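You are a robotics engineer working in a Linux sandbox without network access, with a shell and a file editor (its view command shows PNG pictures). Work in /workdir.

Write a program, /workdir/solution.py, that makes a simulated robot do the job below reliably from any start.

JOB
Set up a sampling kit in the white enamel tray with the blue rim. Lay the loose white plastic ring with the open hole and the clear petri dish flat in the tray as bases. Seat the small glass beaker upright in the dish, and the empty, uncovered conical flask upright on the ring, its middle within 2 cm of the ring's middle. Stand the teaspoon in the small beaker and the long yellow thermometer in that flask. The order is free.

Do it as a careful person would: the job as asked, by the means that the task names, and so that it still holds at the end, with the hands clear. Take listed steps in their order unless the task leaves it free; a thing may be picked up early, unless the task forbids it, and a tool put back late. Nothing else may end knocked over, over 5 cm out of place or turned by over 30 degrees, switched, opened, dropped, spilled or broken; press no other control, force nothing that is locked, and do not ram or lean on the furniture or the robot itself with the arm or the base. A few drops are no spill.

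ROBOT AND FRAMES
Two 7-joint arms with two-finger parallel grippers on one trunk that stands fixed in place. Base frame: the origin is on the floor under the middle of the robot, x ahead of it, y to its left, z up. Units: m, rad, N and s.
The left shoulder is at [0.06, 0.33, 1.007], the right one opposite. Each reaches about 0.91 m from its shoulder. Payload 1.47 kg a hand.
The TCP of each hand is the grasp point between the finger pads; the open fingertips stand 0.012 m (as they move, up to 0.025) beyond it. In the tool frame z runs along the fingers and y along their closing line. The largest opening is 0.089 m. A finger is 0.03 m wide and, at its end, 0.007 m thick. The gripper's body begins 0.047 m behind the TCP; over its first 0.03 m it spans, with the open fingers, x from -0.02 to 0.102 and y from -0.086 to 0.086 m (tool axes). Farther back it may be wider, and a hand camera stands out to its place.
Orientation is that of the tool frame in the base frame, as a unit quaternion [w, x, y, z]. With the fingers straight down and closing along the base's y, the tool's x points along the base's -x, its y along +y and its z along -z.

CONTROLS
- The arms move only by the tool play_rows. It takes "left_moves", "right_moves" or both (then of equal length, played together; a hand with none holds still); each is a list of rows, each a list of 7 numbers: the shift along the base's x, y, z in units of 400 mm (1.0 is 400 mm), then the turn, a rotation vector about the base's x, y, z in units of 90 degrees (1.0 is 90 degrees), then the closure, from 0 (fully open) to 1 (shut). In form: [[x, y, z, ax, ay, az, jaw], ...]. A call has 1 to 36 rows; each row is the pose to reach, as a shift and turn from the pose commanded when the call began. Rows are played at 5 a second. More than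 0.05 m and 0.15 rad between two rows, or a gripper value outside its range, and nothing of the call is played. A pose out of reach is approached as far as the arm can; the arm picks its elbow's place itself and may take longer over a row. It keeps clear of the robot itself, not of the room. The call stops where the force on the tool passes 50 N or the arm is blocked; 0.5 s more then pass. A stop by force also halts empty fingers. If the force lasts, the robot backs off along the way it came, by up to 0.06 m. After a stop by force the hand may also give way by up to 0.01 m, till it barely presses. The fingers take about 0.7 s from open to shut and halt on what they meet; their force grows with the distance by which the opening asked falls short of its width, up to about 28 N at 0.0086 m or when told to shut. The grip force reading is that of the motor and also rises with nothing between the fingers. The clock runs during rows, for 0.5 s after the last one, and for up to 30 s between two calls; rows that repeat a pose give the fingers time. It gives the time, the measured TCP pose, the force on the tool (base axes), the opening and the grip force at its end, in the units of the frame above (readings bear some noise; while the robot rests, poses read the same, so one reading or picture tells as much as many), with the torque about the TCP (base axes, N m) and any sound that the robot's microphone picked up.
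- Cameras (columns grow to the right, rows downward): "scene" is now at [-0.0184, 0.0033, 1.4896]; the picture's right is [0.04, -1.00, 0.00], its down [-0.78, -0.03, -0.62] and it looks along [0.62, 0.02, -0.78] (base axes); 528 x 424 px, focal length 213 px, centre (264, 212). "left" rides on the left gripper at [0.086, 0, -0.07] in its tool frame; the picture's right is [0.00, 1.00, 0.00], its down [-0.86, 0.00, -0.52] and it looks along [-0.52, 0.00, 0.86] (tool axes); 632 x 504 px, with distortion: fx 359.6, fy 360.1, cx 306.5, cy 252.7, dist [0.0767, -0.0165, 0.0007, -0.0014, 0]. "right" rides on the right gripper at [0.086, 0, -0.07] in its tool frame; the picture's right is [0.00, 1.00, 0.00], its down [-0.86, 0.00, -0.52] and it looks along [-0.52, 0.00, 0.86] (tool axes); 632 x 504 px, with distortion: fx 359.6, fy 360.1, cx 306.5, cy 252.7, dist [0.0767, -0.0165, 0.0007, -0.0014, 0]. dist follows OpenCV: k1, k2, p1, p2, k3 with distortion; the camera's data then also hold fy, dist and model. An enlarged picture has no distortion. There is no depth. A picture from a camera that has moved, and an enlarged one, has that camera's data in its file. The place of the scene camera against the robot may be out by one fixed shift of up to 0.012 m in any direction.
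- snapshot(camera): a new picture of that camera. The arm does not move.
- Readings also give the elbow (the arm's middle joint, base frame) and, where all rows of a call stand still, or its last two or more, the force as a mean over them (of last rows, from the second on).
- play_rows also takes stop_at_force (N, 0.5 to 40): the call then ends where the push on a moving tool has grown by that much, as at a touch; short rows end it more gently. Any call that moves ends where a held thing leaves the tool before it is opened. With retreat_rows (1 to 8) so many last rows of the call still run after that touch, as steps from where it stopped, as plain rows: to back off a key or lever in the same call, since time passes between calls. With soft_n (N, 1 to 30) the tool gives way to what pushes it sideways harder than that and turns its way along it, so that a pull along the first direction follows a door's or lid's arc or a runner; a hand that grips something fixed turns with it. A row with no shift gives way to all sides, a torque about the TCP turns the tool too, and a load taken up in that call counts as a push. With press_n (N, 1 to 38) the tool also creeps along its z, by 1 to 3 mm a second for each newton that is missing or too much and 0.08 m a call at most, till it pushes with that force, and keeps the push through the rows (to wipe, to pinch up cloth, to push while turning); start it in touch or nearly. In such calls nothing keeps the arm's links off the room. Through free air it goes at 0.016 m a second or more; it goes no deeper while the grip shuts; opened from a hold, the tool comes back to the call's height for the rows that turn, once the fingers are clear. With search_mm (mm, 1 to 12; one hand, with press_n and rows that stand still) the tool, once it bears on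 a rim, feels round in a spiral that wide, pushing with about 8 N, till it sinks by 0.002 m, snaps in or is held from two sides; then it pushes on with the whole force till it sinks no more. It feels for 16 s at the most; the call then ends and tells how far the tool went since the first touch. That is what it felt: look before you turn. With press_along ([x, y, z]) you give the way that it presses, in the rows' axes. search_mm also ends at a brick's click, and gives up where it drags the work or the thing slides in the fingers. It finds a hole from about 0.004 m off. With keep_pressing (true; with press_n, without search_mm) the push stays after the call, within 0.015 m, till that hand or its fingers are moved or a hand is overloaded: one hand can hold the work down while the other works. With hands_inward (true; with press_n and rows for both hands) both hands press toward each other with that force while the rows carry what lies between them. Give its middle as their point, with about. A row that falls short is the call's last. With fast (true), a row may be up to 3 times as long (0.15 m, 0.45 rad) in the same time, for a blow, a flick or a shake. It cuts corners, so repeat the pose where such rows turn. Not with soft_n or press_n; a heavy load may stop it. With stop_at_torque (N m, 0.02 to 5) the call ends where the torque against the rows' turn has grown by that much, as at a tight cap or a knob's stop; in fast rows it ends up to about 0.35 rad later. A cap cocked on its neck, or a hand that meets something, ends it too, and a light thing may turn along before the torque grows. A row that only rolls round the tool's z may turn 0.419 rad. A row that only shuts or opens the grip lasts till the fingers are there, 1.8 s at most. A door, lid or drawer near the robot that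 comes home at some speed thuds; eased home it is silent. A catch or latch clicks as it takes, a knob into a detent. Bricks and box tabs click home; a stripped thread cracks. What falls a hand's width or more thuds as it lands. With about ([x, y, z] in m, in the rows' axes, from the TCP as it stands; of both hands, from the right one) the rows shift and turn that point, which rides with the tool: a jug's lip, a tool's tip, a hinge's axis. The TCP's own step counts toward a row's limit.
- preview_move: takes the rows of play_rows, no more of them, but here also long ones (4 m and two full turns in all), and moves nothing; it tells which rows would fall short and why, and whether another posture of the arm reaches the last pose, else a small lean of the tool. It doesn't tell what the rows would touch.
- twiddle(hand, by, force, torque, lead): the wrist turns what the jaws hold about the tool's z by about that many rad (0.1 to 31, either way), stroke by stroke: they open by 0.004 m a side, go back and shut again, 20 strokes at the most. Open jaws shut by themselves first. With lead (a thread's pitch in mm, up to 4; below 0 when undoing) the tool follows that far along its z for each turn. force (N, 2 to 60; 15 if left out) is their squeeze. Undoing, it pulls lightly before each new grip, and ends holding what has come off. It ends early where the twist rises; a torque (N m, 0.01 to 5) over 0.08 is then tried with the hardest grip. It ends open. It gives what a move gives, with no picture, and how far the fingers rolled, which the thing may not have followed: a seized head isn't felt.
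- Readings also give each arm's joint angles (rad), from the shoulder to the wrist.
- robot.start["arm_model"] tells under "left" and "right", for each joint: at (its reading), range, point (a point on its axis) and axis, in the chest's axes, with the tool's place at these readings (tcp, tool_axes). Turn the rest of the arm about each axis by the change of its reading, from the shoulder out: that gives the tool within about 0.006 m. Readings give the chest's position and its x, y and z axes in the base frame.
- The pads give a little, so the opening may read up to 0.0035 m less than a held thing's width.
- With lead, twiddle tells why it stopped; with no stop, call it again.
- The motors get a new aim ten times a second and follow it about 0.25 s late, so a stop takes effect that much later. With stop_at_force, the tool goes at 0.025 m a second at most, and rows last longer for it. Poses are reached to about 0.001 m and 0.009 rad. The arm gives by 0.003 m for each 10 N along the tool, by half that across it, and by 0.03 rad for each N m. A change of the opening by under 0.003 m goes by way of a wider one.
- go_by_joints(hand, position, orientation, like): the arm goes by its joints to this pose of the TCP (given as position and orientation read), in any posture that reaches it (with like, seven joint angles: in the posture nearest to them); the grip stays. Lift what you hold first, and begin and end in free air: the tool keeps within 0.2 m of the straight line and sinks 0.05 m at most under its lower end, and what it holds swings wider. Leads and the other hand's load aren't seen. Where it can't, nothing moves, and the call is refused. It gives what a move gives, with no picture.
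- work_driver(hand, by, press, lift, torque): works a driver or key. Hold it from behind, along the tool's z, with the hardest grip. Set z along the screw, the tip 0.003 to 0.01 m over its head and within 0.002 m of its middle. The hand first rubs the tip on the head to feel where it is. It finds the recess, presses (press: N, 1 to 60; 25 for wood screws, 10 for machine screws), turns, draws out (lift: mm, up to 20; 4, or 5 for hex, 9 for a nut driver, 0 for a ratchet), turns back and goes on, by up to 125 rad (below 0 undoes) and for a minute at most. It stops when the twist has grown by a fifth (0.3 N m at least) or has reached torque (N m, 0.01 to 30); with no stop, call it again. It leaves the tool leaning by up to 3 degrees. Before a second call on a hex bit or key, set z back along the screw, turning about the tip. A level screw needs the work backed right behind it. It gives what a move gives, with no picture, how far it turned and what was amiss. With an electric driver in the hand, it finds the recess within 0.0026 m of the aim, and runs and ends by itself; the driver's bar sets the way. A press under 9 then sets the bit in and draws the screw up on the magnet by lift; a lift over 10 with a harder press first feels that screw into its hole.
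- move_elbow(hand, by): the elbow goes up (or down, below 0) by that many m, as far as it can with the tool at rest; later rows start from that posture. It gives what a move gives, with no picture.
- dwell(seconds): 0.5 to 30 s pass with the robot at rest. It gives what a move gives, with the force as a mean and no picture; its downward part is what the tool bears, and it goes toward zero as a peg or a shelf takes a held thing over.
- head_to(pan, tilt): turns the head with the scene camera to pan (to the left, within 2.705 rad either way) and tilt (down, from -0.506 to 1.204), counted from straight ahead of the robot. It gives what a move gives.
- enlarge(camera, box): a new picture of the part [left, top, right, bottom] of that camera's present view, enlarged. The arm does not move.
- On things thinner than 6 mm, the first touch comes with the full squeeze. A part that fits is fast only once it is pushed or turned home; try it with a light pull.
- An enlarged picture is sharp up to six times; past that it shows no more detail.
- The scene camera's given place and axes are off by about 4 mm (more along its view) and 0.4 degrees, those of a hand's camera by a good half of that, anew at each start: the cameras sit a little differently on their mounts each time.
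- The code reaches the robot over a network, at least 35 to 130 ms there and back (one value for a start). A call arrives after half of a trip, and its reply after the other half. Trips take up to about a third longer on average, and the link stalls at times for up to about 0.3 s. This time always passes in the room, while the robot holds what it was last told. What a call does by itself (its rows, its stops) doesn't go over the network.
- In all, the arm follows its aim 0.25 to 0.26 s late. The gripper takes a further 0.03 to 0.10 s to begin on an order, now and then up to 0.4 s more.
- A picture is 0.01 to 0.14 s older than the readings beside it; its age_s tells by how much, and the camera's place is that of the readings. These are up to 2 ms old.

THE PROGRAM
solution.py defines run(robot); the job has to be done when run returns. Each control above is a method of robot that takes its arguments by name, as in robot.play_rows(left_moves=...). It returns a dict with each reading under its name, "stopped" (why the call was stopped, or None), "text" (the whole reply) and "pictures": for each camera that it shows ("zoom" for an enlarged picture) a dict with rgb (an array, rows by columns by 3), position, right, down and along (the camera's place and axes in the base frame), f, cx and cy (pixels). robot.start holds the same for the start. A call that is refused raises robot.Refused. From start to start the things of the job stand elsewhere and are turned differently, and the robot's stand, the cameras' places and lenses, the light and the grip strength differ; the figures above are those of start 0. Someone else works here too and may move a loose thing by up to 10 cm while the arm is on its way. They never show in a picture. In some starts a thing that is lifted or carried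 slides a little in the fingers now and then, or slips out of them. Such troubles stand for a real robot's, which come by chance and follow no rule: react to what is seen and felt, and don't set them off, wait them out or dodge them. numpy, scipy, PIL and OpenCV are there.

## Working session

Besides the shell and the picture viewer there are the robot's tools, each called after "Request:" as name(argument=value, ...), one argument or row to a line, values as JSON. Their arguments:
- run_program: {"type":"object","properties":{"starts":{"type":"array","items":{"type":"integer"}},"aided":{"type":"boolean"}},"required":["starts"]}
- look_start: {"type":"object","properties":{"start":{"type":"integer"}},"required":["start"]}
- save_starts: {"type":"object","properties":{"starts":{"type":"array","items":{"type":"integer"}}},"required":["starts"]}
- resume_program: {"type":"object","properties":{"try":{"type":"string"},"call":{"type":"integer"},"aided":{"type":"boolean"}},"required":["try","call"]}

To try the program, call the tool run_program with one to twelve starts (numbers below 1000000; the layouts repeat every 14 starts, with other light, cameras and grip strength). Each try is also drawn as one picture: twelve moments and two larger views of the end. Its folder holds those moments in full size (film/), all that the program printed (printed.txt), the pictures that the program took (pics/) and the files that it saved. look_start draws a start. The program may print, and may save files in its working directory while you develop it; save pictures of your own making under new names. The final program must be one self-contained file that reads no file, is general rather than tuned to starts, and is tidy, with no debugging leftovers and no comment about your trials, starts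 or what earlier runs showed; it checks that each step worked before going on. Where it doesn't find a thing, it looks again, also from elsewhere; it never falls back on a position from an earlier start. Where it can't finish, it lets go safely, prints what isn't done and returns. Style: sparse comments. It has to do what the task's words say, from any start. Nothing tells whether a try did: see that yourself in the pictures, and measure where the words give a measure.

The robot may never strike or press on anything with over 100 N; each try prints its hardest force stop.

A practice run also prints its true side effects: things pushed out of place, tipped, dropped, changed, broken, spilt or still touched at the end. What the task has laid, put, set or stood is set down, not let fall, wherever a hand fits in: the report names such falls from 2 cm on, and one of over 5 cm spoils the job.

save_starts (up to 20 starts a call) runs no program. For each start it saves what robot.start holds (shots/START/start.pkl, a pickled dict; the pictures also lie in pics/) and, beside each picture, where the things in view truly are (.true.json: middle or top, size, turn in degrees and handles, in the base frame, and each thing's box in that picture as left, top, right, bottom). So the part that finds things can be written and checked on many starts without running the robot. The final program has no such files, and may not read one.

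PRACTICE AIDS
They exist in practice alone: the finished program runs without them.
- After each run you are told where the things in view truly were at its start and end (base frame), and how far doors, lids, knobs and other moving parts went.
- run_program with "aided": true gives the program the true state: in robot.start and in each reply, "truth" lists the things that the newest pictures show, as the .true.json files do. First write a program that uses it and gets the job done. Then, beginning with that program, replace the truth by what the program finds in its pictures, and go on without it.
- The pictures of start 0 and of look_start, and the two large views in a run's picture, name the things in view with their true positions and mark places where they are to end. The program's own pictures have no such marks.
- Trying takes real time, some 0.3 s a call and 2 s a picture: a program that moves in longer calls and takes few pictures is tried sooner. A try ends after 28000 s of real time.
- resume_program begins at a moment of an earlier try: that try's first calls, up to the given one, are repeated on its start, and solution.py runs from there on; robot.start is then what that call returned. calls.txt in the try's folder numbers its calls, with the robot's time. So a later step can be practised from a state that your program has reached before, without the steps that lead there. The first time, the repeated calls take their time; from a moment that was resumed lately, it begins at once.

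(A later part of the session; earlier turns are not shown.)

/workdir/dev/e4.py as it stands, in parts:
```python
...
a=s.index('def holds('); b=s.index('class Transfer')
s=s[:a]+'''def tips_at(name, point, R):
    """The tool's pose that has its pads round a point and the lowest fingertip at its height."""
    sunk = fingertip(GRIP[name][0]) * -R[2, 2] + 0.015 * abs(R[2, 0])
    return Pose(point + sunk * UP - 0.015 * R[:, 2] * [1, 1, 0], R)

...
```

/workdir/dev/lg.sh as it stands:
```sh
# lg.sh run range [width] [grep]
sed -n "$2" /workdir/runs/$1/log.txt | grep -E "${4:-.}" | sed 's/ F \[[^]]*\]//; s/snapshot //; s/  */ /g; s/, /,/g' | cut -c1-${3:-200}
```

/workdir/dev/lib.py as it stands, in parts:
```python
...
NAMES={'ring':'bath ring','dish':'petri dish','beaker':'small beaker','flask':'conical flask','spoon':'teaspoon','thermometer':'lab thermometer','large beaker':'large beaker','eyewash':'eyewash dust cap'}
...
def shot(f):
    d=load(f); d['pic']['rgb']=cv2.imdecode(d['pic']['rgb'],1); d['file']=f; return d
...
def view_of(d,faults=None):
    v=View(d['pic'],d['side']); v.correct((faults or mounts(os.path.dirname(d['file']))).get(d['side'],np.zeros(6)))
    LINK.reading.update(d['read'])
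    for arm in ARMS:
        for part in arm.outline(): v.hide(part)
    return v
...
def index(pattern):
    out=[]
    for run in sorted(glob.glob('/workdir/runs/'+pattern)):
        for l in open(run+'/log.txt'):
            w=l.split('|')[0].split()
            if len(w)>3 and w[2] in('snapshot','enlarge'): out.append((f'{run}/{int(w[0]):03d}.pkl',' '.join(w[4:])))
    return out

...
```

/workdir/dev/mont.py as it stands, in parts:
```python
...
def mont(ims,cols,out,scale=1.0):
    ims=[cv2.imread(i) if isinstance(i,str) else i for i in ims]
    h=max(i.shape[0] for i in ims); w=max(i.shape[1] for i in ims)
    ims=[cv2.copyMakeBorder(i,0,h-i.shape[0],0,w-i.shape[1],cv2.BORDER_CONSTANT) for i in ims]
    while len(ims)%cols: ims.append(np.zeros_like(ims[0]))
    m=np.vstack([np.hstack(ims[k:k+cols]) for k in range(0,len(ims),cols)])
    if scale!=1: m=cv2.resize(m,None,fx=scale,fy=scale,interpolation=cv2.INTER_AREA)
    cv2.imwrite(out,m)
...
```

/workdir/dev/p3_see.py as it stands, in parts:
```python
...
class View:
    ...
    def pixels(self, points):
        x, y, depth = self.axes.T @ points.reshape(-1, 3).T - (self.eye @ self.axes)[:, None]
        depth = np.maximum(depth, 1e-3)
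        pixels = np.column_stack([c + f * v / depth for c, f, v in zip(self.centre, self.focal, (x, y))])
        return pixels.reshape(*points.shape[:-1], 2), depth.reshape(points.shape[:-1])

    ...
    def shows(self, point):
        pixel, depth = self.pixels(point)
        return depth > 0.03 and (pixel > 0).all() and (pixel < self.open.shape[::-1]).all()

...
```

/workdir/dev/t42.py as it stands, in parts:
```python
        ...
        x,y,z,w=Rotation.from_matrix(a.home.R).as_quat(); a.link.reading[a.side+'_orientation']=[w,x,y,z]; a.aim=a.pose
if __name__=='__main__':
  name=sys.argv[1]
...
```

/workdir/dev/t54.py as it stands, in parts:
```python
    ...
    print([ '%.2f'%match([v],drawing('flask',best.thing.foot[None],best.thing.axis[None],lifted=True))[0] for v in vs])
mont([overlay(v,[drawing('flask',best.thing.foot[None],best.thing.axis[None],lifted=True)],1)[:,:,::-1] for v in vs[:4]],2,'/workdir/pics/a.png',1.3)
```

Request:
run_program(
  starts=[53,54,56,59],
  aided=true,
)

```text
start 53: the program ran to its end; ended at 2766 s after 1059 calls; force stops 0; side effects: beaker tipped; cupboard flask broken; cupboard flask was dropped, not set down; picture: runs/022_start53/film.png
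truly, at the start (base frame, m): bath ring middle [0.404, -0.06, 0.856], turned 180.0 degrees; enamel tray top [0.465, 0.215, 0.853], turned 180.0 degrees; petri dish middle [0.564, -0.06, 0.857], turned 180.0 degrees; small beaker middle [0.458, -0.206, 0.898], turned 131.0 degrees; conical flask middle [0.634, -0.186, 0.922], turned 169.0 degrees; teaspoon middle [0.412, 0.095, 0.861], turned 180.0 degrees; lab thermometer middle [0.554, 0.22, 0.859], turned -90.0 degrees; paper cover middle [0.524, -0.475, 1.009], turned -157.0 degrees; paper cover middle [0.404, -0.554, 1.013], turned -177.0 degrees
truly, at the end (base frame, m): bath ring middle [0.43, 0.191, 0.86], turned -150.0 degrees; enamel tray top [0.465, 0.215, 0.853], turned -180.0 degrees; petri dish middle [0.473, 0.332, 0.861], turned -145.0 degrees; small beaker middle [0.473, 0.335, 0.911], turned 24.0 degrees; conical flask middle [-104.061, -5.645, -59.959], turned 133.0 degrees; teaspoon middle [0.412, 0.095, 0.861], turned -180.0 degrees; lab thermometer middle [0.554, 0.22, 0.86], turned -90.0 degrees; paper cover middle [0.404, -0.554, 1.013], turned -177.0 degrees; paper cover middle [0.524, -0.475, 1.009], turned -157.0 degrees; paper cover middle [0.521, -0.605, 1.009], turned -156.0 degrees; large wort flask middle [0.404, -0.554, 0.938], turned -177.0 degrees; paper cover middle [0.522, -0.72, 1.01], turned -177.0 degrees; paper cover middle [0.627, -0.475, 0.98], turned -177.0 degrees; large water flask middle [0.524, -0.475, 0.938], turned -157.0 degrees; large water flask middle [0.521, -0.605, 0.938], turned -156.0 degrees; small water flask middle [0.627, -0.475, 0.921], turned -177.0 degrees
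truly, parts that move: eyewash dust cap turns from 0 (shut) to 110 (open) degrees: -0 at the start, -0 to -0 on the way, -0 at the end; eyewash lever turns from 0 (shut) to 16 (open) degrees: 0 at the start, 0 to 0 on the way, 0 at the end; tools drawer slides from 0 (shut) to 360 (open) mm: 0 at the start, 0 to 0 on the way, 0 at the end; first bench drawer slides from 0 (shut) to 360 (open) mm: 68 at the start, 68 to 68 on the way, 68 at the end; soap pump slides from 0 (shut) to 13 (open) mm: -0 at the start, -0 to -0 on the way, -0 at the end; right tap knob turns from 0 (shut) to 120 (open) degrees: 0 at the start, 0 to 0 on the way, 0 at the end
Looking again: forced drop of beaker
Looking again: the beaker does not go onto its seat
Looking again: the beaker does not go onto its seat
Looking again: forced drop of flask
Looking again: the beaker does not go onto its seat
Looking again: the dish is out of sight
Looking again: the beaker does not go onto its seat
Looking again: the dish is out of sight
Not done: beaker, spoon, flask, thermometer
calls 1059 cpu 4823

start 54: the program ran to its end; ended at 870 s after 285 calls; force stops 0; side effects: cupboard flask tipped; cupboard flask was dropped, not set down; picture: runs/022_start54/film.png
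truly, at the start (base frame, m): bath ring middle [0.44, -0.011, 0.856], turned 180.0 degrees; enamel tray top [0.501, 0.264, 0.853], turned 180.0 degrees; petri dish middle [0.6, 0.011, 0.857], turned 177.0 degrees; small beaker middle [0.526, -0.249, 0.898], turned -137.0 degrees; conical flask middle [0.671, -0.13, 0.922], turned 154.0 degrees; teaspoon middle [0.448, 0.144, 0.861], turned 180.0 degrees; lab thermometer middle [0.59, 0.269, 0.859], turned -90.0 degrees; enamel tray middle [0.501, 0.264, 0.868], turned 180.0 degrees; eyewash dust cap middle [0.757, -0.155, 1.102], turned to -0.0 degrees (shut 0.0, open 110.0); eyewash lever middle [0.738, -0.124, 1.002], turned to 0.0 degrees (shut 0.0, open 16.0); paper cover middle [0.524, -0.525, 1.009], turned -157.0 degrees
truly, at the end (base frame, m): bath ring middle [0.464, 0.239, 0.86], turned -180.0 degrees; enamel tray top [0.499, 0.264, 0.853], turned -180.0 degrees; petri dish middle [0.469, 0.39, 0.861], turned 169.0 degrees; small beaker middle [0.47, 0.391, 0.906], turned -160.0 degrees; conical flask middle [0.577, 0.196, 0.887], turned 28.0 degrees; teaspoon middle [0.447, 0.144, 0.861], turned -180.0 degrees; lab thermometer middle [0.586, 0.291, 0.859], turned -88.0 degrees; paper cover middle [0.404, -0.604, 1.013], turned -177.0 degrees; paper cover middle [0.524, -0.525, 1.009], turned -157.0 degrees; paper cover middle [0.521, -0.655, 1.009], turned -156.0 degrees; large wort flask middle [0.404, -0.604, 0.938], turned -177.0 degrees; large water flask middle [0.524, -0.525, 0.938], turned -157.0 degrees; paper cover middle [0.627, -0.525, 0.98], turned -177.0 degrees; paper cover middle [0.522, -0.77, 1.01], turned -177.0 degrees; large water flask middle [0.521, -0.655, 0.938], turned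 -156.0 degrees; small water flask middle [0.627, -0.525, 0.921], turned -177.0 degrees
truly, parts that move: eyewash dust cap turns from 0 (shut) to 110 (open) degrees: -0 at the start, -0 to -0 on the way, -0 at the end; eyewash lever turns from 0 (shut) to 16 (open) degrees: 0 at the start, 0 to 0 on the way, 0 at the end; right tap knob turns from 0 (shut) to 120 (open) degrees: 0 at the start, 0 to 0 on the way, 0 at the end; tools drawer slides from 0 (shut) to 360 (open) mm: 0 at the start, 0 to 0 on the way, 0 at the end; first bench drawer slides from 0 (shut) to 360 (open) mm: 68 at the start, 68 to 68 on the way, 68 at the end; gooseneck tap knob turns from 0 (shut) to 120 (open) degrees: 0 at the start, 0 to 0 on the way, 0 at the end
Looking again: forced drop of beaker
Looking again: there is no way on with the beaker
Looking again: forced drop of flask
Looking again: there is no way on with the flask
Looking again: the ring is out of sight
Looking again: no arm can bring the flask to its place
Looking again: no arm can bring the flask to its place
Looking again: no arm can bring the flask to its place
Not done: spoon, flask, thermometer
calls 285 cpu 605

start 56: the program ran to its end; ended at 1186 s after 467 calls; force stops 0; side effects: none; picture: runs/022_start56/film.png
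truly, at the start (base frame, m): bath ring middle [0.44, -0.015, 0.856], turned 180.0 degrees; enamel tray top [0.501, 0.26, 0.853], turned 180.0 degrees; petri dish middle [0.575, -0.007, 0.857], turned -166.0 degrees; small beaker middle [0.444, -0.201, 0.898], turned 83.0 degrees; conical flask middle [0.688, -0.168, 0.922], turned -115.0 degrees; teaspoon middle [0.448, 0.14, 0.861], turned 180.0 degrees; lab thermometer middle [0.59, 0.265, 0.859], turned -90.0 degrees; eyewash dust cap middle [0.757, -0.155, 1.102], turned to -0.0 degrees (shut 0.0, open 110.0); paper cover middle [0.524, -0.525, 1.009], turned -157.0 degrees
truly, at the end (base frame, m): bath ring middle [0.472, 0.234, 0.86], turned 166.0 degrees; petri dish middle [0.467, 0.366, 0.861], turned -167.0 degrees; small beaker middle [0.468, 0.365, 0.906], turned 146.0 degrees; conical flask middle [0.473, 0.235, 0.939], turned 91.0 degrees; teaspoon middle [0.448, 0.14, 0.861], turned 179.0 degrees; lab thermometer middle [0.617, 0.267, 0.859], turned -89.0 degrees; paper cover middle [0.404, -0.604, 1.013], turned -177.0 degrees; paper cover middle [0.524, -0.525, 1.009], turned -157.0 degrees; paper cover middle [0.521, -0.655, 1.009], turned -156.0 degrees; large wort flask middle [0.404, -0.604, 0.938], turned -177.0 degrees; large water flask middle [0.524, -0.525, 0.938], turned -157.0 degrees; paper cover middle [0.627, -0.525, 0.98], turned -177.0 degrees; paper cover middle [0.522, -0.77, 1.01], turned -177.0 degrees; large water flask middle [0.521, -0.655, 0.938], turned -156.0 degrees; small water flask middle [0.627, -0.525, 0.921], turned -177.0 degrees; large wort flask middle [0.522, -0.77, 0.938], turned -177.0 degrees
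truly, parts that move: eyewash dust cap turns from 0 (shut) to 110 (open) degrees: -0 at the start, -0 to -0 on the way, -0 at the end; eyewash lever turns from 0 (shut) to 16 (open) degrees: 0 at the start, 0 to 0 on the way, 0 at the end; soap pump slides from 0 (shut) to 13 (open) mm: -0 at the start, -0 to -0 on the way, -0 at the end; right tap knob turns from 0 (shut) to 120 (open) degrees: 0 at the start, 0 to 0 on the way, 0 at the end; tools drawer slides from 0 (shut) to 360 (open) mm: 0 at the start, 0 to 0 on the way, 0 at the end; first bench drawer slides from 0 (shut) to 360 (open) mm: 68 at the start, 68 to 68 on the way, 68 at the end; gooseneck tap knob turns from 0 (shut) to 120 (open) degrees: 0 at the start, 0 to 0 on the way, 0 at the end
Looking again: forced drop of beaker
Looking again: the dish is out of sight
Looking again: the beaker does not go onto its seat
Looking again: the beaker does not go onto its seat
Looking again: forced drop of flask
Looking again: the ring is out of sight
Not done: spoon, thermometer
calls 467 cpu 571

start 59: the program ran to its end; ended at 2273 s after 881 calls; force stops 0; side effects: beaker tipped; picture: runs/022_start59/film.png
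truly, at the start (base frame, m): bath ring middle [0.56, -0.168, 0.856], turned 85.0 degrees; enamel tray top [0.551, 0.3, 0.853], turned 180.0 degrees; petri dish middle [0.642, 0.025, 0.857], turned -67.0 degrees; small beaker middle [0.417, -0.256, 0.898], turned -104.0 degrees; conical flask middle [0.745, -0.205, 0.922], turned 108.0 degrees; teaspoon middle [0.498, 0.18, 0.861], turned 180.0 degrees; lab thermometer middle [0.64, 0.305, 0.859], turned -90.0 degrees
truly, at the end (base frame, m): bath ring middle [0.515, 0.274, 0.86], turned 39.0 degrees; petri dish middle [0.529, 0.425, 0.861], turned -59.0 degrees; small beaker middle [0.529, 0.421, 0.911], turned 161.0 degrees; conical flask middle [0.521, 0.279, 0.939], turned -73.0 degrees; teaspoon middle [0.498, 0.18, 0.861], turned 180.0 degrees; lab thermometer middle [0.64, 0.305, 0.86], turned -90.0 degrees; paper cover middle [0.454, -0.604, 1.013], turned -177.0 degrees; paper cover middle [0.574, -0.525, 1.009], turned -157.0 degrees; paper cover middle [0.571, -0.655, 1.009], turned -156.0 degrees; large wort flask middle [0.454, -0.604, 0.938], turned -177.0 degrees; large water flask middle [0.574, -0.525, 0.938], turned -157.0 degrees; paper cover middle [0.677, -0.525, 0.98], turned -177.0 degrees; paper cover middle [0.572, -0.77, 1.01], turned -177.0 degrees; large water flask middle [0.571, -0.655, 0.938], turned -156.0 degrees; small water flask middle [0.677, -0.525, 0.921], turned -177.0 degrees; enamel tray middle [0.551, 0.3, 0.868], turned 180.0 degrees
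truly, parts that move: eyewash dust cap turns from 0 (shut) to 110 (open) degrees: -0 at the start, -0 to -0 on the way, -0 at the end; eyewash lever turns from 0 (shut) to 16 (open) degrees: 0 at the start, 0 to 0 on the way, 0 at the end; right tap knob turns from 0 (shut) to 120 (open) degrees: 0 at the start, 0 to 0 on the way, 0 at the end; tools drawer slides from 0 (shut) to 360 (open) mm: 0 at the start, 0 to 0 on the way, 0 at the end; first bench drawer slides from 0 (shut) to 360 (open) mm: 68 at the start, 68 to 68 on the way, 68 at the end; soap pump slides from 0 (shut) to 13 (open) mm: -0 at the start, -0 to -0 on the way, -0 at the end; gooseneck tap knob turns from 0 (shut) to 120 (open) degrees: 0 at the start, 0 to 0 on the way, 0 at the end
Looking again: forced drop of beaker
Looking again: the right arm fell short
Looking again: forced drop of flask
Looking again: the ring is out of sight
Looking again: the ring is out of sight
Looking again: no arm can bring the flask to its place
Looking again: the beaker does not go onto its seat
Looking again: the beaker does not go onto its seat
Looking again: the right arm fell short
Not done: beaker, spoon, thermometer
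calls 881 cpu 1910
```

```bash
cd /workdir/dev; n=$(grep -n "forced drop of beaker" ../runs/022_start59/log.txt | head -1 | cut -d: -f1); sh lg.sh 022_start59 "$((n-2)),+175p" 210 "TROUBLE|plan|lower|askew|in_hand|\['|check|STOP|settle beaker"
```

```text
47 137.5 l 8 [0.4159,-0.2505,0.9972] open 0.0698 ['beaker [0.416,-0.257,0.978] y-105 t0 z0.93']
48 141.3 l 16 [0.4668,0.0971,0.998] open 0.0888 ['beaker [0.569,0.014,0.887] y-61 t88 z0.833']
TROUBLE forced drop of beaker
49 142.7 l 3 [0.467,0.0971,0.9981] open 0.0888 ['beaker [0.603,-0.059,0.887] y107 t88 z0.84']
 askew beaker 0.36 [ 0.607 -0.054 0.892] lean 102 err [4,4,5] 53.5s
 settle beaker True stayed 0.18 err [4,4,5] 0.2s
 check_beaker lean 102.2 0.0s
 plan beaker left yaw -147 tilt 45 n 1 4.8s
 settle beaker True stayed 0.53 err [3,3,5] 0.1s
71 217.9 l 8 [0.5858,-0.0614,0.9738] open 0.0695 ['beaker [0.603,-0.058,0.964] y111 t89 z0.921']
72 224.7 l 30 [0.5144,0.4178,0.9996] open 0.0695 ['beaker [0.522,0.406,0.985] y-171 t169 z0.928']
 in_hand beaker 0.47 [0.521 0.405 0.981] lean 14 err [-1,0,-3] 2.9s
75 231.5 l 11 [0.5139,0.4177,1.0012] open 0.0695 ['beaker [0.519,0.409,0.983] y-171 t177 z0.933']
 in_hand beaker 0.51 [0.518 0.408 0.978] lean 2 err [-1,-1,-5] 2.8s
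78 236.4 l 2 [0.5118,0.4182,1.0036] open 0.0695 ['beaker [0.517,0.41,0.986] y-171 t176 z0.934']
 in_hand beaker 0.54 [0.518 0.409 0.981] lean 1 err [1,-1,-5] 2.9s
81 242.1 l 2 [0.5107,0.4184,1.0024] open 0.0695 ['beaker [0.516,0.41,0.984] y-171 t175 z0.933']
82 245.7 l 15 sf [0.5108,0.418,0.9455] open 0.0695 ['beaker [0.516,0.41,0.927] y-171 t175 z0.876']
 in_hand beaker 0.51 [0.517 0.409 0.923] lean 1 err [1,-1,-5] 2.8s
86 254.8 l 36 sf [0.5118,0.4189,0.9319] open 0.0695 STOP row 17 (left hand): touch ['beaker [0.517,0.411,0.914] y-171 t175 z0.862']
87 258.7 l 16 [0.5112,0.4181,0.9346] open 0.0695 ['beaker [0.516,0.41,0.916] y-171 t175 z0.865']
88 260.4 l 16 sf [0.5114,0.4181,0.9314] open 0.0695 STOP row 5 (left hand): touch ['beaker [0.516,0.41,0.913] y-171 t175 z0.861']
 lower beaker True yaw -60 above 0.0039 15.7s
89 261.8 l 3 [0.5111,0.4189,0.9316] open 0.089 ['dish [0.515,0.414,0.861] y-65 t0 z0.854','beaker [0.517,0.41,0.911] y-171 t171 z0.856']
 settle beaker True stayed 0.41 err [3,-2,-6] 0.1s
 check_beaker lean 12.5 1.1s
 plan beaker right yaw 57 tilt 67 n 1 2.1s
 settle beaker True stayed 0.53 err [0,-2,-6] 0.1s
 plan beaker right yaw 90 tilt 60 n 1 1.9s
 settle beaker True stayed 0.59 err [0,-2,-6] 0.1s
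102 292.6 r 3 [0.5177,0.4,0.9244] open 0.0693 ['dish [0.518,0.414,0.861] y-65 t0 z0.854','beaker [0.518,0.41,0.91] y-170 t173 z0.857']
103 294.8 r 8 [0.5177,0.4,1.0034] open 0.0687 ['dish [0.516,0.412,0.861] y-67 t0 z0.854','beaker [0.517,0.41,0.944] y-171 t179 z0.895']
104 295.7 r 1 [0.5171,0.4016,0.9983] open 0.0687 ['beaker [0.516,0.412,0.939] y-171 t179 z0.89']
 in_hand beaker 0.35 [0.518 0.397 1.003] lean 28 err [2,-15,64] 2.4s
107 301.4 r 22 [0.5163,0.4023,0.9922] open 0.0687 ['right hand out of reach,approached as far as the arm can: row 8 (row 8: the arm is stretched; short by 0.004 m and 0.052 rad)'] ['beaker [0.516,0.407,0.932] y
TROUBLE the right arm fell short
108 303.2 r 12 [0.5172,0.4025,0.995] open 0.0687 ['right hand out of reach,approached as far as the arm can: row 6 (row 6: the arm is stretched; short by 0.004 m and 0.087 rad)'] ['beaker [0.517,0.408,0.935] y-
109 306.4 r 36 sf [0.5177,0.4032,0.9748] open 0.0687 STOP row 13 (right hand): touch ['beaker [0.517,0.408,0.915] y-172 t174 z0.862']
110 307.8 r 3 [0.5177,0.4032,0.9748] open 0.0889 ['dish [0.519,0.408,0.861] y-66 t0 z0.854','beaker [0.519,0.411,0.912] y-169 t169 z0.857']
 askew beaker 0.57 [0.518 0.407 0.908] lean 17 err [-1,-4,-4] 12.0s
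 settle beaker True stayed 0.11 err [-1,-4,-4] 0.3s
 check_beaker lean 16.8 2.3s
 plan beaker left yaw 80 tilt 44 n 1 1.7s
 settle beaker True stayed 0.62 err [-3,-2,-4] 0.1s
131 375.1 l 3 [0.5145,0.4072,0.9286] open 0.0701 ['beaker [0.517,0.412,0.912] y-169 t169 z0.857']
132 377.3 l 8 [0.5139,0.4078,1.0078] open 0.0701 ['beaker [0.516,0.412,0.991] y-169 t169 z0.936']
133 379.4 l 6 [0.522,0.3993,0.9976] open 0.0701 ['beaker [0.522,0.409,0.983] y-154 t174 z0.93']
 in_hand beaker 0.32 [0.521 0.408 0.976] lean 0 err [-1,-1,-7] 2.2s
136 383.5 l 1 [0.5192,0.4007,1.0008] open 0.0701 ['beaker [0.519,0.41,0.986] y-154 t174 z0.933']
 in_hand beaker 0.33 [0.518 0.409 0.979] lean 0 err [-1,-1,-7] 1.7s
140 390.5 l 15 sf [0.5181,0.4006,0.9439] open 0.0701 ['beaker [0.518,0.41,0.929] y-154 t174 z0.876']
 in_hand beaker 0.31 [0.517 0.41 0.922] lean 0 err [-1,0,-7] 2.0s
144 398.7 l 36 sf [0.518,0.3992,0.9283] open 0.0701 STOP row 19 (left hand): touch ['beaker [0.518,0.409,0.914] y-154 t174 z0.86']
145 402.6 l 16 [0.5181,0.3996,0.9309] open 0.0701 ['dish [0.519,0.41,0.861] y-64 t0 z0.854','beaker [0.518,0.409,0.916] y-154 t174 z0.863']
146 404.2 l 16 sf [0.5182,0.3997,0.9277] open 0.0701 STOP row 5 (left hand): touch ['beaker [0.518,0.409,0.913] y-154 t174 z0.86']
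 lower beaker True yaw 90 above 0.0008 8.2s
147 405.6 l 3 [0.5182,0.3997,0.9277] open 0.089 ['beaker [0.519,0.408,0.91] y-155 t172 z0.856']
```

```bash
cd /workdir/dev; for s in 53 54 56; do echo "== $s"; n=$(grep -n "forced drop of beaker" ../runs/022_start$s/log.txt | head -1 | cut -d: -f1); sh lg.sh 022_start$s "$((n-1)),+110p" 190 "TROUBLE|plan|lower|askew|in_hand|\['|check|STOP|settle (beaker|dish)" | head -32; done
```

```text
== 53
48 143.4 l 21 [0.4351,0.273,0.9989] open 0.0888 ['dish [0.449,0.35,0.861] y-137 t0 z0.854','beaker [0.372,0.296,0.89] y8 t88 z0.835']
TROUBLE forced drop of beaker
 settle dish True stayed -0.04 err [1,0,-1] 0.3s
 askew beaker 0.40 [0.37 0.297 0.894] lean 92 err [-3,0,4] 43.9s
 settle beaker True stayed -0.02 err [-3,0,4] 0.2s
 check_beaker lean 92.3 0.0s
 plan dish left yaw 15 tilt 0 n 1 0.8s
 settle dish True stayed 0.52 err [-1,1,-1] 0.0s
69 212.1 l 15 sf [0.4588,0.3097,0.8831] open 0.0256 STOP row 4 (left hand): touch 
71 214.3 l 3 [0.4585,0.3094,0.8852] open 0.0068 ['dish [0.448,0.349,0.861] y-133 t0 z0.854']
72 216.0 l 5 [0.4586,0.3092,0.9397] open 0.0068 ['dish [0.448,0.348,0.916] y-133 t0 z0.908','beaker [0.369,0.294,0.891] y3 t88 z0.835']
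73 218.2 l 7 [0.4625,0.2871,0.9384] open 0.0068 ['dish [0.463,0.328,0.914] y-148 t1 z0.907']
 in_hand dish 0.62 [0.464 0.326 0.916] lean 0 err [1,-1,1] 1.7s
76 221.2 l 1 [0.463,0.2907,0.936] open 0.0068 ['dish [0.463,0.331,0.912] y-148 t1 z0.904']
77 223.9 l 10 sf [0.4613,0.2897,0.8993] open 0.0068 ['dish [0.461,0.331,0.876] y-148 t1 z0.868']
 in_hand dish 0.61 [0.462 0.33 0.876] lean 1 err [0,-1,0] 2.1s
80 227.4 l 1 [0.4609,0.2887,0.9009] open 0.0068 ['dish [0.461,0.329,0.877] y-148 t0 z0.869']
81 231.6 l 36 sf [0.4617,0.289,0.8852] open 0.0068 STOP row 18 (left hand): touch ['dish [0.462,0.329,0.861] y-148 t1 z0.854']
 lower dish True yaw 0 above 0.0021 4.1s
 settle dish True stayed 0.52 err [-1,0,-1] 0.1s
 plan beaker left yaw -94 tilt 34 n 1 6.2s
 settle beaker True stayed 0.39 err [0,1,3] 0.1s
92 258.5 l 3 [0.372,0.2767,0.8985] open 0.0686 ['beaker [0.367,0.295,0.893] y6 t85 z0.835']
93 260.7 l 8 [0.3703,0.2765,0.9764] open 0.0686 ['beaker [0.365,0.295,0.97] y6 t85 z0.913']
94 266.4 l 24 [0.4576,0.3331,0.9982] open 0.0686 ['beaker [0.46,0.326,0.98] y2 t176 z0.929']
 in_hand beaker 0.50 [0.459 0.326 0.977] lean 5 err [-1,0,-3] 2.3s
 settle dish True stayed 0.29 err [2,1,-1] 0.1s
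97 271.4 l 4 [0.4608,0.3375,1.0008] open 0.0686 ['beaker [0.464,0.329,0.983] y2 t178 z0.933']
 in_hand beaker 0.51 [0.463 0.327 0.979] lean 3 err [-1,-2,-4] 2.7s
 settle dish True stayed 0.29 err [3,1,-1] 0.1s
100 276.6 l 3 [0.4611,0.3384,1.0024] open 0.0686 ['beaker [0.464,0.331,0.984] y2 t176 z0.932']
 in_hand beaker 0.52 [0.463 0.329 0.981] lean 0 err [-1,-2,-3] 2.4s
== 54
49 142.0 l 22 [0.4763,0.2668,0.9988] open 0.0884 ['dish [0.471,0.389,0.861] y168 t0 z0.854','beaker [0.422,0.288,0.89] y-155 t88 z0.851']
TROUBLE forced drop of beaker
 settle dish True stayed 0.13 err [3,1,-1] 0.2s
 askew beaker 0.42 [0.417 0.286 0.898] lean 83 err [-5,-2,8] 50.3s
 settle beaker True stayed -0.02 err [-5,-2,8] 0.3s
 check_beaker lean 83.3 0.0s
 plan beaker left yaw 119 tilt 16 n 1 3.3s
 settle beaker True stayed 0.35 err [-3,0,8] 0.1s
71 215.5 l 3 [0.4142,0.3019,0.9059] open 0.069 ['beaker [0.422,0.283,0.892] y-150 t86 z0.847']
72 217.7 l 8 [0.4124,0.302,0.9843] open 0.069 ['beaker [0.42,0.283,0.97] y-150 t86 z0.925','thermometer [0.588,0.269,0.86] y-90 t0 z0.854']
73 222.7 l 21 [0.4758,0.3844,0.9943] open 0.069 ['beaker [0.473,0.396,0.973] y-174 t3 z0.923']
 in_hand beaker 0.37 [0.469 0.412 1.01 ] lean 35 err [-4,16,37] 1.7s
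 settle dish True stayed 0.25 err [3,1,-1] 0.1s
 lower beaker False yaw 105 above 0.1141 2.4s
76 226.2 l 1 [0.4758,0.3848,0.9998] open 0.069 ['beaker [0.473,0.397,0.978] y-174 t3 z0.928']
77 229.0 l 10 [0.4727,0.358,0.9828] open 0.069 ['beaker [0.473,0.355,0.958] y172 t38 z0.893']
 in_hand beaker 0.52 [0.471 0.355 0.985] lean 62 err [-2,-1,27] 1.8s
 settle dish True stayed 0.27 err [3,-1,-1] 0.1s
 lower beaker False yaw 90 above 0.1054 2.6s
80 232.6 l 1 [0.4727,0.3584,0.9876] open 0.069 ['beaker [0.473,0.356,0.963] y172 t38 z0.898']
TROUBLE there is no way on with the beaker
81 240.4 l 36 [0.422,0.2963,0.9748] open 0.069 ['beaker [0.422,0.285,0.953] y-156 t57 z0.891']
82 241.4 l 2 [0.4184,0.2907,0.9732] open 0.069 ['beaker [0.419,0.278,0.952] y-154 t61 z0.891']
83 247.1 l 36 sf [0.4189,0.2905,0.9269] open 0.069 STOP row 25 (left hand): touch ['beaker [0.42,0.277,0.906] y-154 t61 z0.845']
84 248.8 l 3 [0.4189,0.2905,0.9269] open 0.0888 ['beaker [0.426,0.284,0.891] y-166 t88 z0.842']
 settle dish True stayed 0.36 err [2,2,-1] 0.1s
 askew beaker 0.45 [0.426 0.282 0.895] lean 88 err [-1,-2,5] 11.8s
 settle beaker True stayed 0.11 err [-1,-2,5] 0.3s
 check_beaker lean 88.1 0.0s
 plan beaker left yaw 102 tilt 15 n 1 4.8s
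 settle beaker True stayed 0.59 err [1,0,5] 0.1s
105 322.1 l 8 [0.4255,0.2992,0.9808] open 0.0704 ['beaker [0.426,0.284,0.97] y-166 t88 z0.92']
== 56
48 143.9 l 16 [0.4565,0.1796,0.9957] open 0.089 ['beaker [0.547,0.22,0.891] y-155 t88 z0.837']
TROUBLE forced drop of beaker
49 145.2 l 3 [0.4566,0.1791,0.9956] open 0.089 ['beaker [0.527,0.213,0.891] y-157 t88 z0.851','thermometer [0.617,0.267,0.859] y-89 t0 z0.854']
50 147.8 l 10 [0.4513,0.2166,1.0668] open 0.089 ['beaker [0.482,0.192,0.89] y-165 t88 z0.843','teaspoon [0.448,0.14,0.861] y179 t5 z0.853']
 settle dish True stayed 0.43 err [2,1,-2] 0.1s
 askew beaker 0.51 [0.481 0.191 0.892] lean 88 err [-1,-1,2] 40.3s
 settle beaker True stayed -0.01 err [-1,-1,2] 0.4s
 check_beaker lean 88.3 0.0s
 plan beaker right yaw 112 tilt 20 n 1 5.1s
 settle beaker True stayed 0.65 err [-1,0,2] 0.1s
70 217.9 r 8 [0.4694,0.2082,0.9762] open 0.0686 ['beaker [0.48,0.192,0.968] y-163 t88 z0.92']
71 223.6 r 24 [0.4601,0.3687,0.9979] open 0.0686 ['beaker [0.466,0.375,0.979] y73 t1 z0.93']
 in_hand beaker 0.36 [0.47 0.377 0.976] lean 4 err [4,3,-2] 1.7s
 settle dish True stayed 0.17 err [1,1,-2] 0.1s
74 227.5 r 3 [0.4558,0.3655,1.0016] open 0.0686 ['beaker [0.461,0.371,0.982] y73 t3 z0.931']
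 in_hand beaker 0.37 [0.465 0.373 0.979] lean 0 err [4,2,-3] 2.7s
 settle dish True stayed 0.28 err [1,1,-2] 0.1s
 in_hand beaker 0.40 [0.468 0.374 0.979] lean 4 err [7,4,-3] 1.7s
 settle dish True stayed 0.27 err [2,1,-2] 0.1s
80 236.7 r 4 [0.4551,0.3638,1.0029] open 0.0686 ['beaker [0.459,0.368,0.983] y73 t8 z0.928']
 lower beaker False yaw 45 above 0.0750 8.5s
81 237.7 r 2 [0.4543,0.3628,1.0129] open 0.0686 ['beaker [0.458,0.367,0.993] y73 t8 z0.938']
82 240.0 r 8 [0.4531,0.3692,1.0025] open 0.0686 ['beaker [0.459,0.371,0.982] y43 t8 z0.928']
 in_hand beaker 0.40 [0.466 0.372 0.981] lean 1 err [7,1,-1] 2.0s
 settle dish True stayed 0.21 err [3,1,-2] 0.1s
86 247.6 r 15 sf [0.4546,0.3689,0.9451] open 0.0686 ['beaker [0.46,0.371,0.925] y43 t8 z0.87']
 in_hand beaker 0.42 [0.467 0.371 0.921] lean 0 err [7,0,-3] 2.3s
 settle dish False stayed 0.13 err [3,1,-2] 0.1s
TROUBLE the dish is out of sight
89 258.8 r 36 [0.4624,0.3012,0.9926] open 0.0686 ['beaker [0.468,0.294,0.973] y88 t42 z0.91']
90 263.4 r 20 [0.4642,0.2115,0.9848] open 0.0686 ['beaker [0.474,0.194,0.979] y-133 t95 z0.929']
91 271.4 r 36 sf [0.466,0.212,0.9124] open 0.0686 ['beaker [0.476,0.195,0.906] y-134 t95 z0.856']
```

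```bash
cd /workdir/dev; export OMP_NUM_THREADS=1; cat > v2.py <<'E'
from lib import *
import itertools
# crops round a thing in chosen pictures
def crop(d,name,half=0.085,size=330):
    v=view_of(d); c=np.array(d['truth'][NAMES[name]]['centre']); px,dep=v.pixels(c); h=half*v.focal[0]/dep; k=size/(2*h)
    if not v.shows(c): return None
    im=cv2.warpAffine(v.rgb,np.array([[k,0,size/2-k*px[0]],[0,k,size/2-k*px[1]]]),(size,size),flags=cv2.INTER_CUBIC)
    cv2.putText(im,d['file'][-10:-4]+' '+d['side'][0]+' '+d['tag'],(3,14),0,0.5,(0,0,255),1); return im
if __name__=='__main__':
  name=sys.argv[1]; ims=[]
  for run in sys.argv[3:]:
    idx=index(run); n=0
    for f,t in idx:
        if t.startswith('survey') or t=='ready '+name:
            d=shot(f)
            if 45<d['truth'][NAMES[name]]['tilt']<135:
                im=crop(d,name)
                if im is not None and n<int(sys.argv[2]): ims.append(im); n+=1
            if n>=int(sys.argv[2]): break
    ims+= [np.zeros((330,330,3),np.uint8)]*(int(sys.argv[2])-n)
  mont(ims,int(sys.argv[2]),'/workdir/pics/a.png',1)
E
python v2.py beaker 6 022_start53 022_start54 022_start56 022_start59
```

```text
(no output)
```

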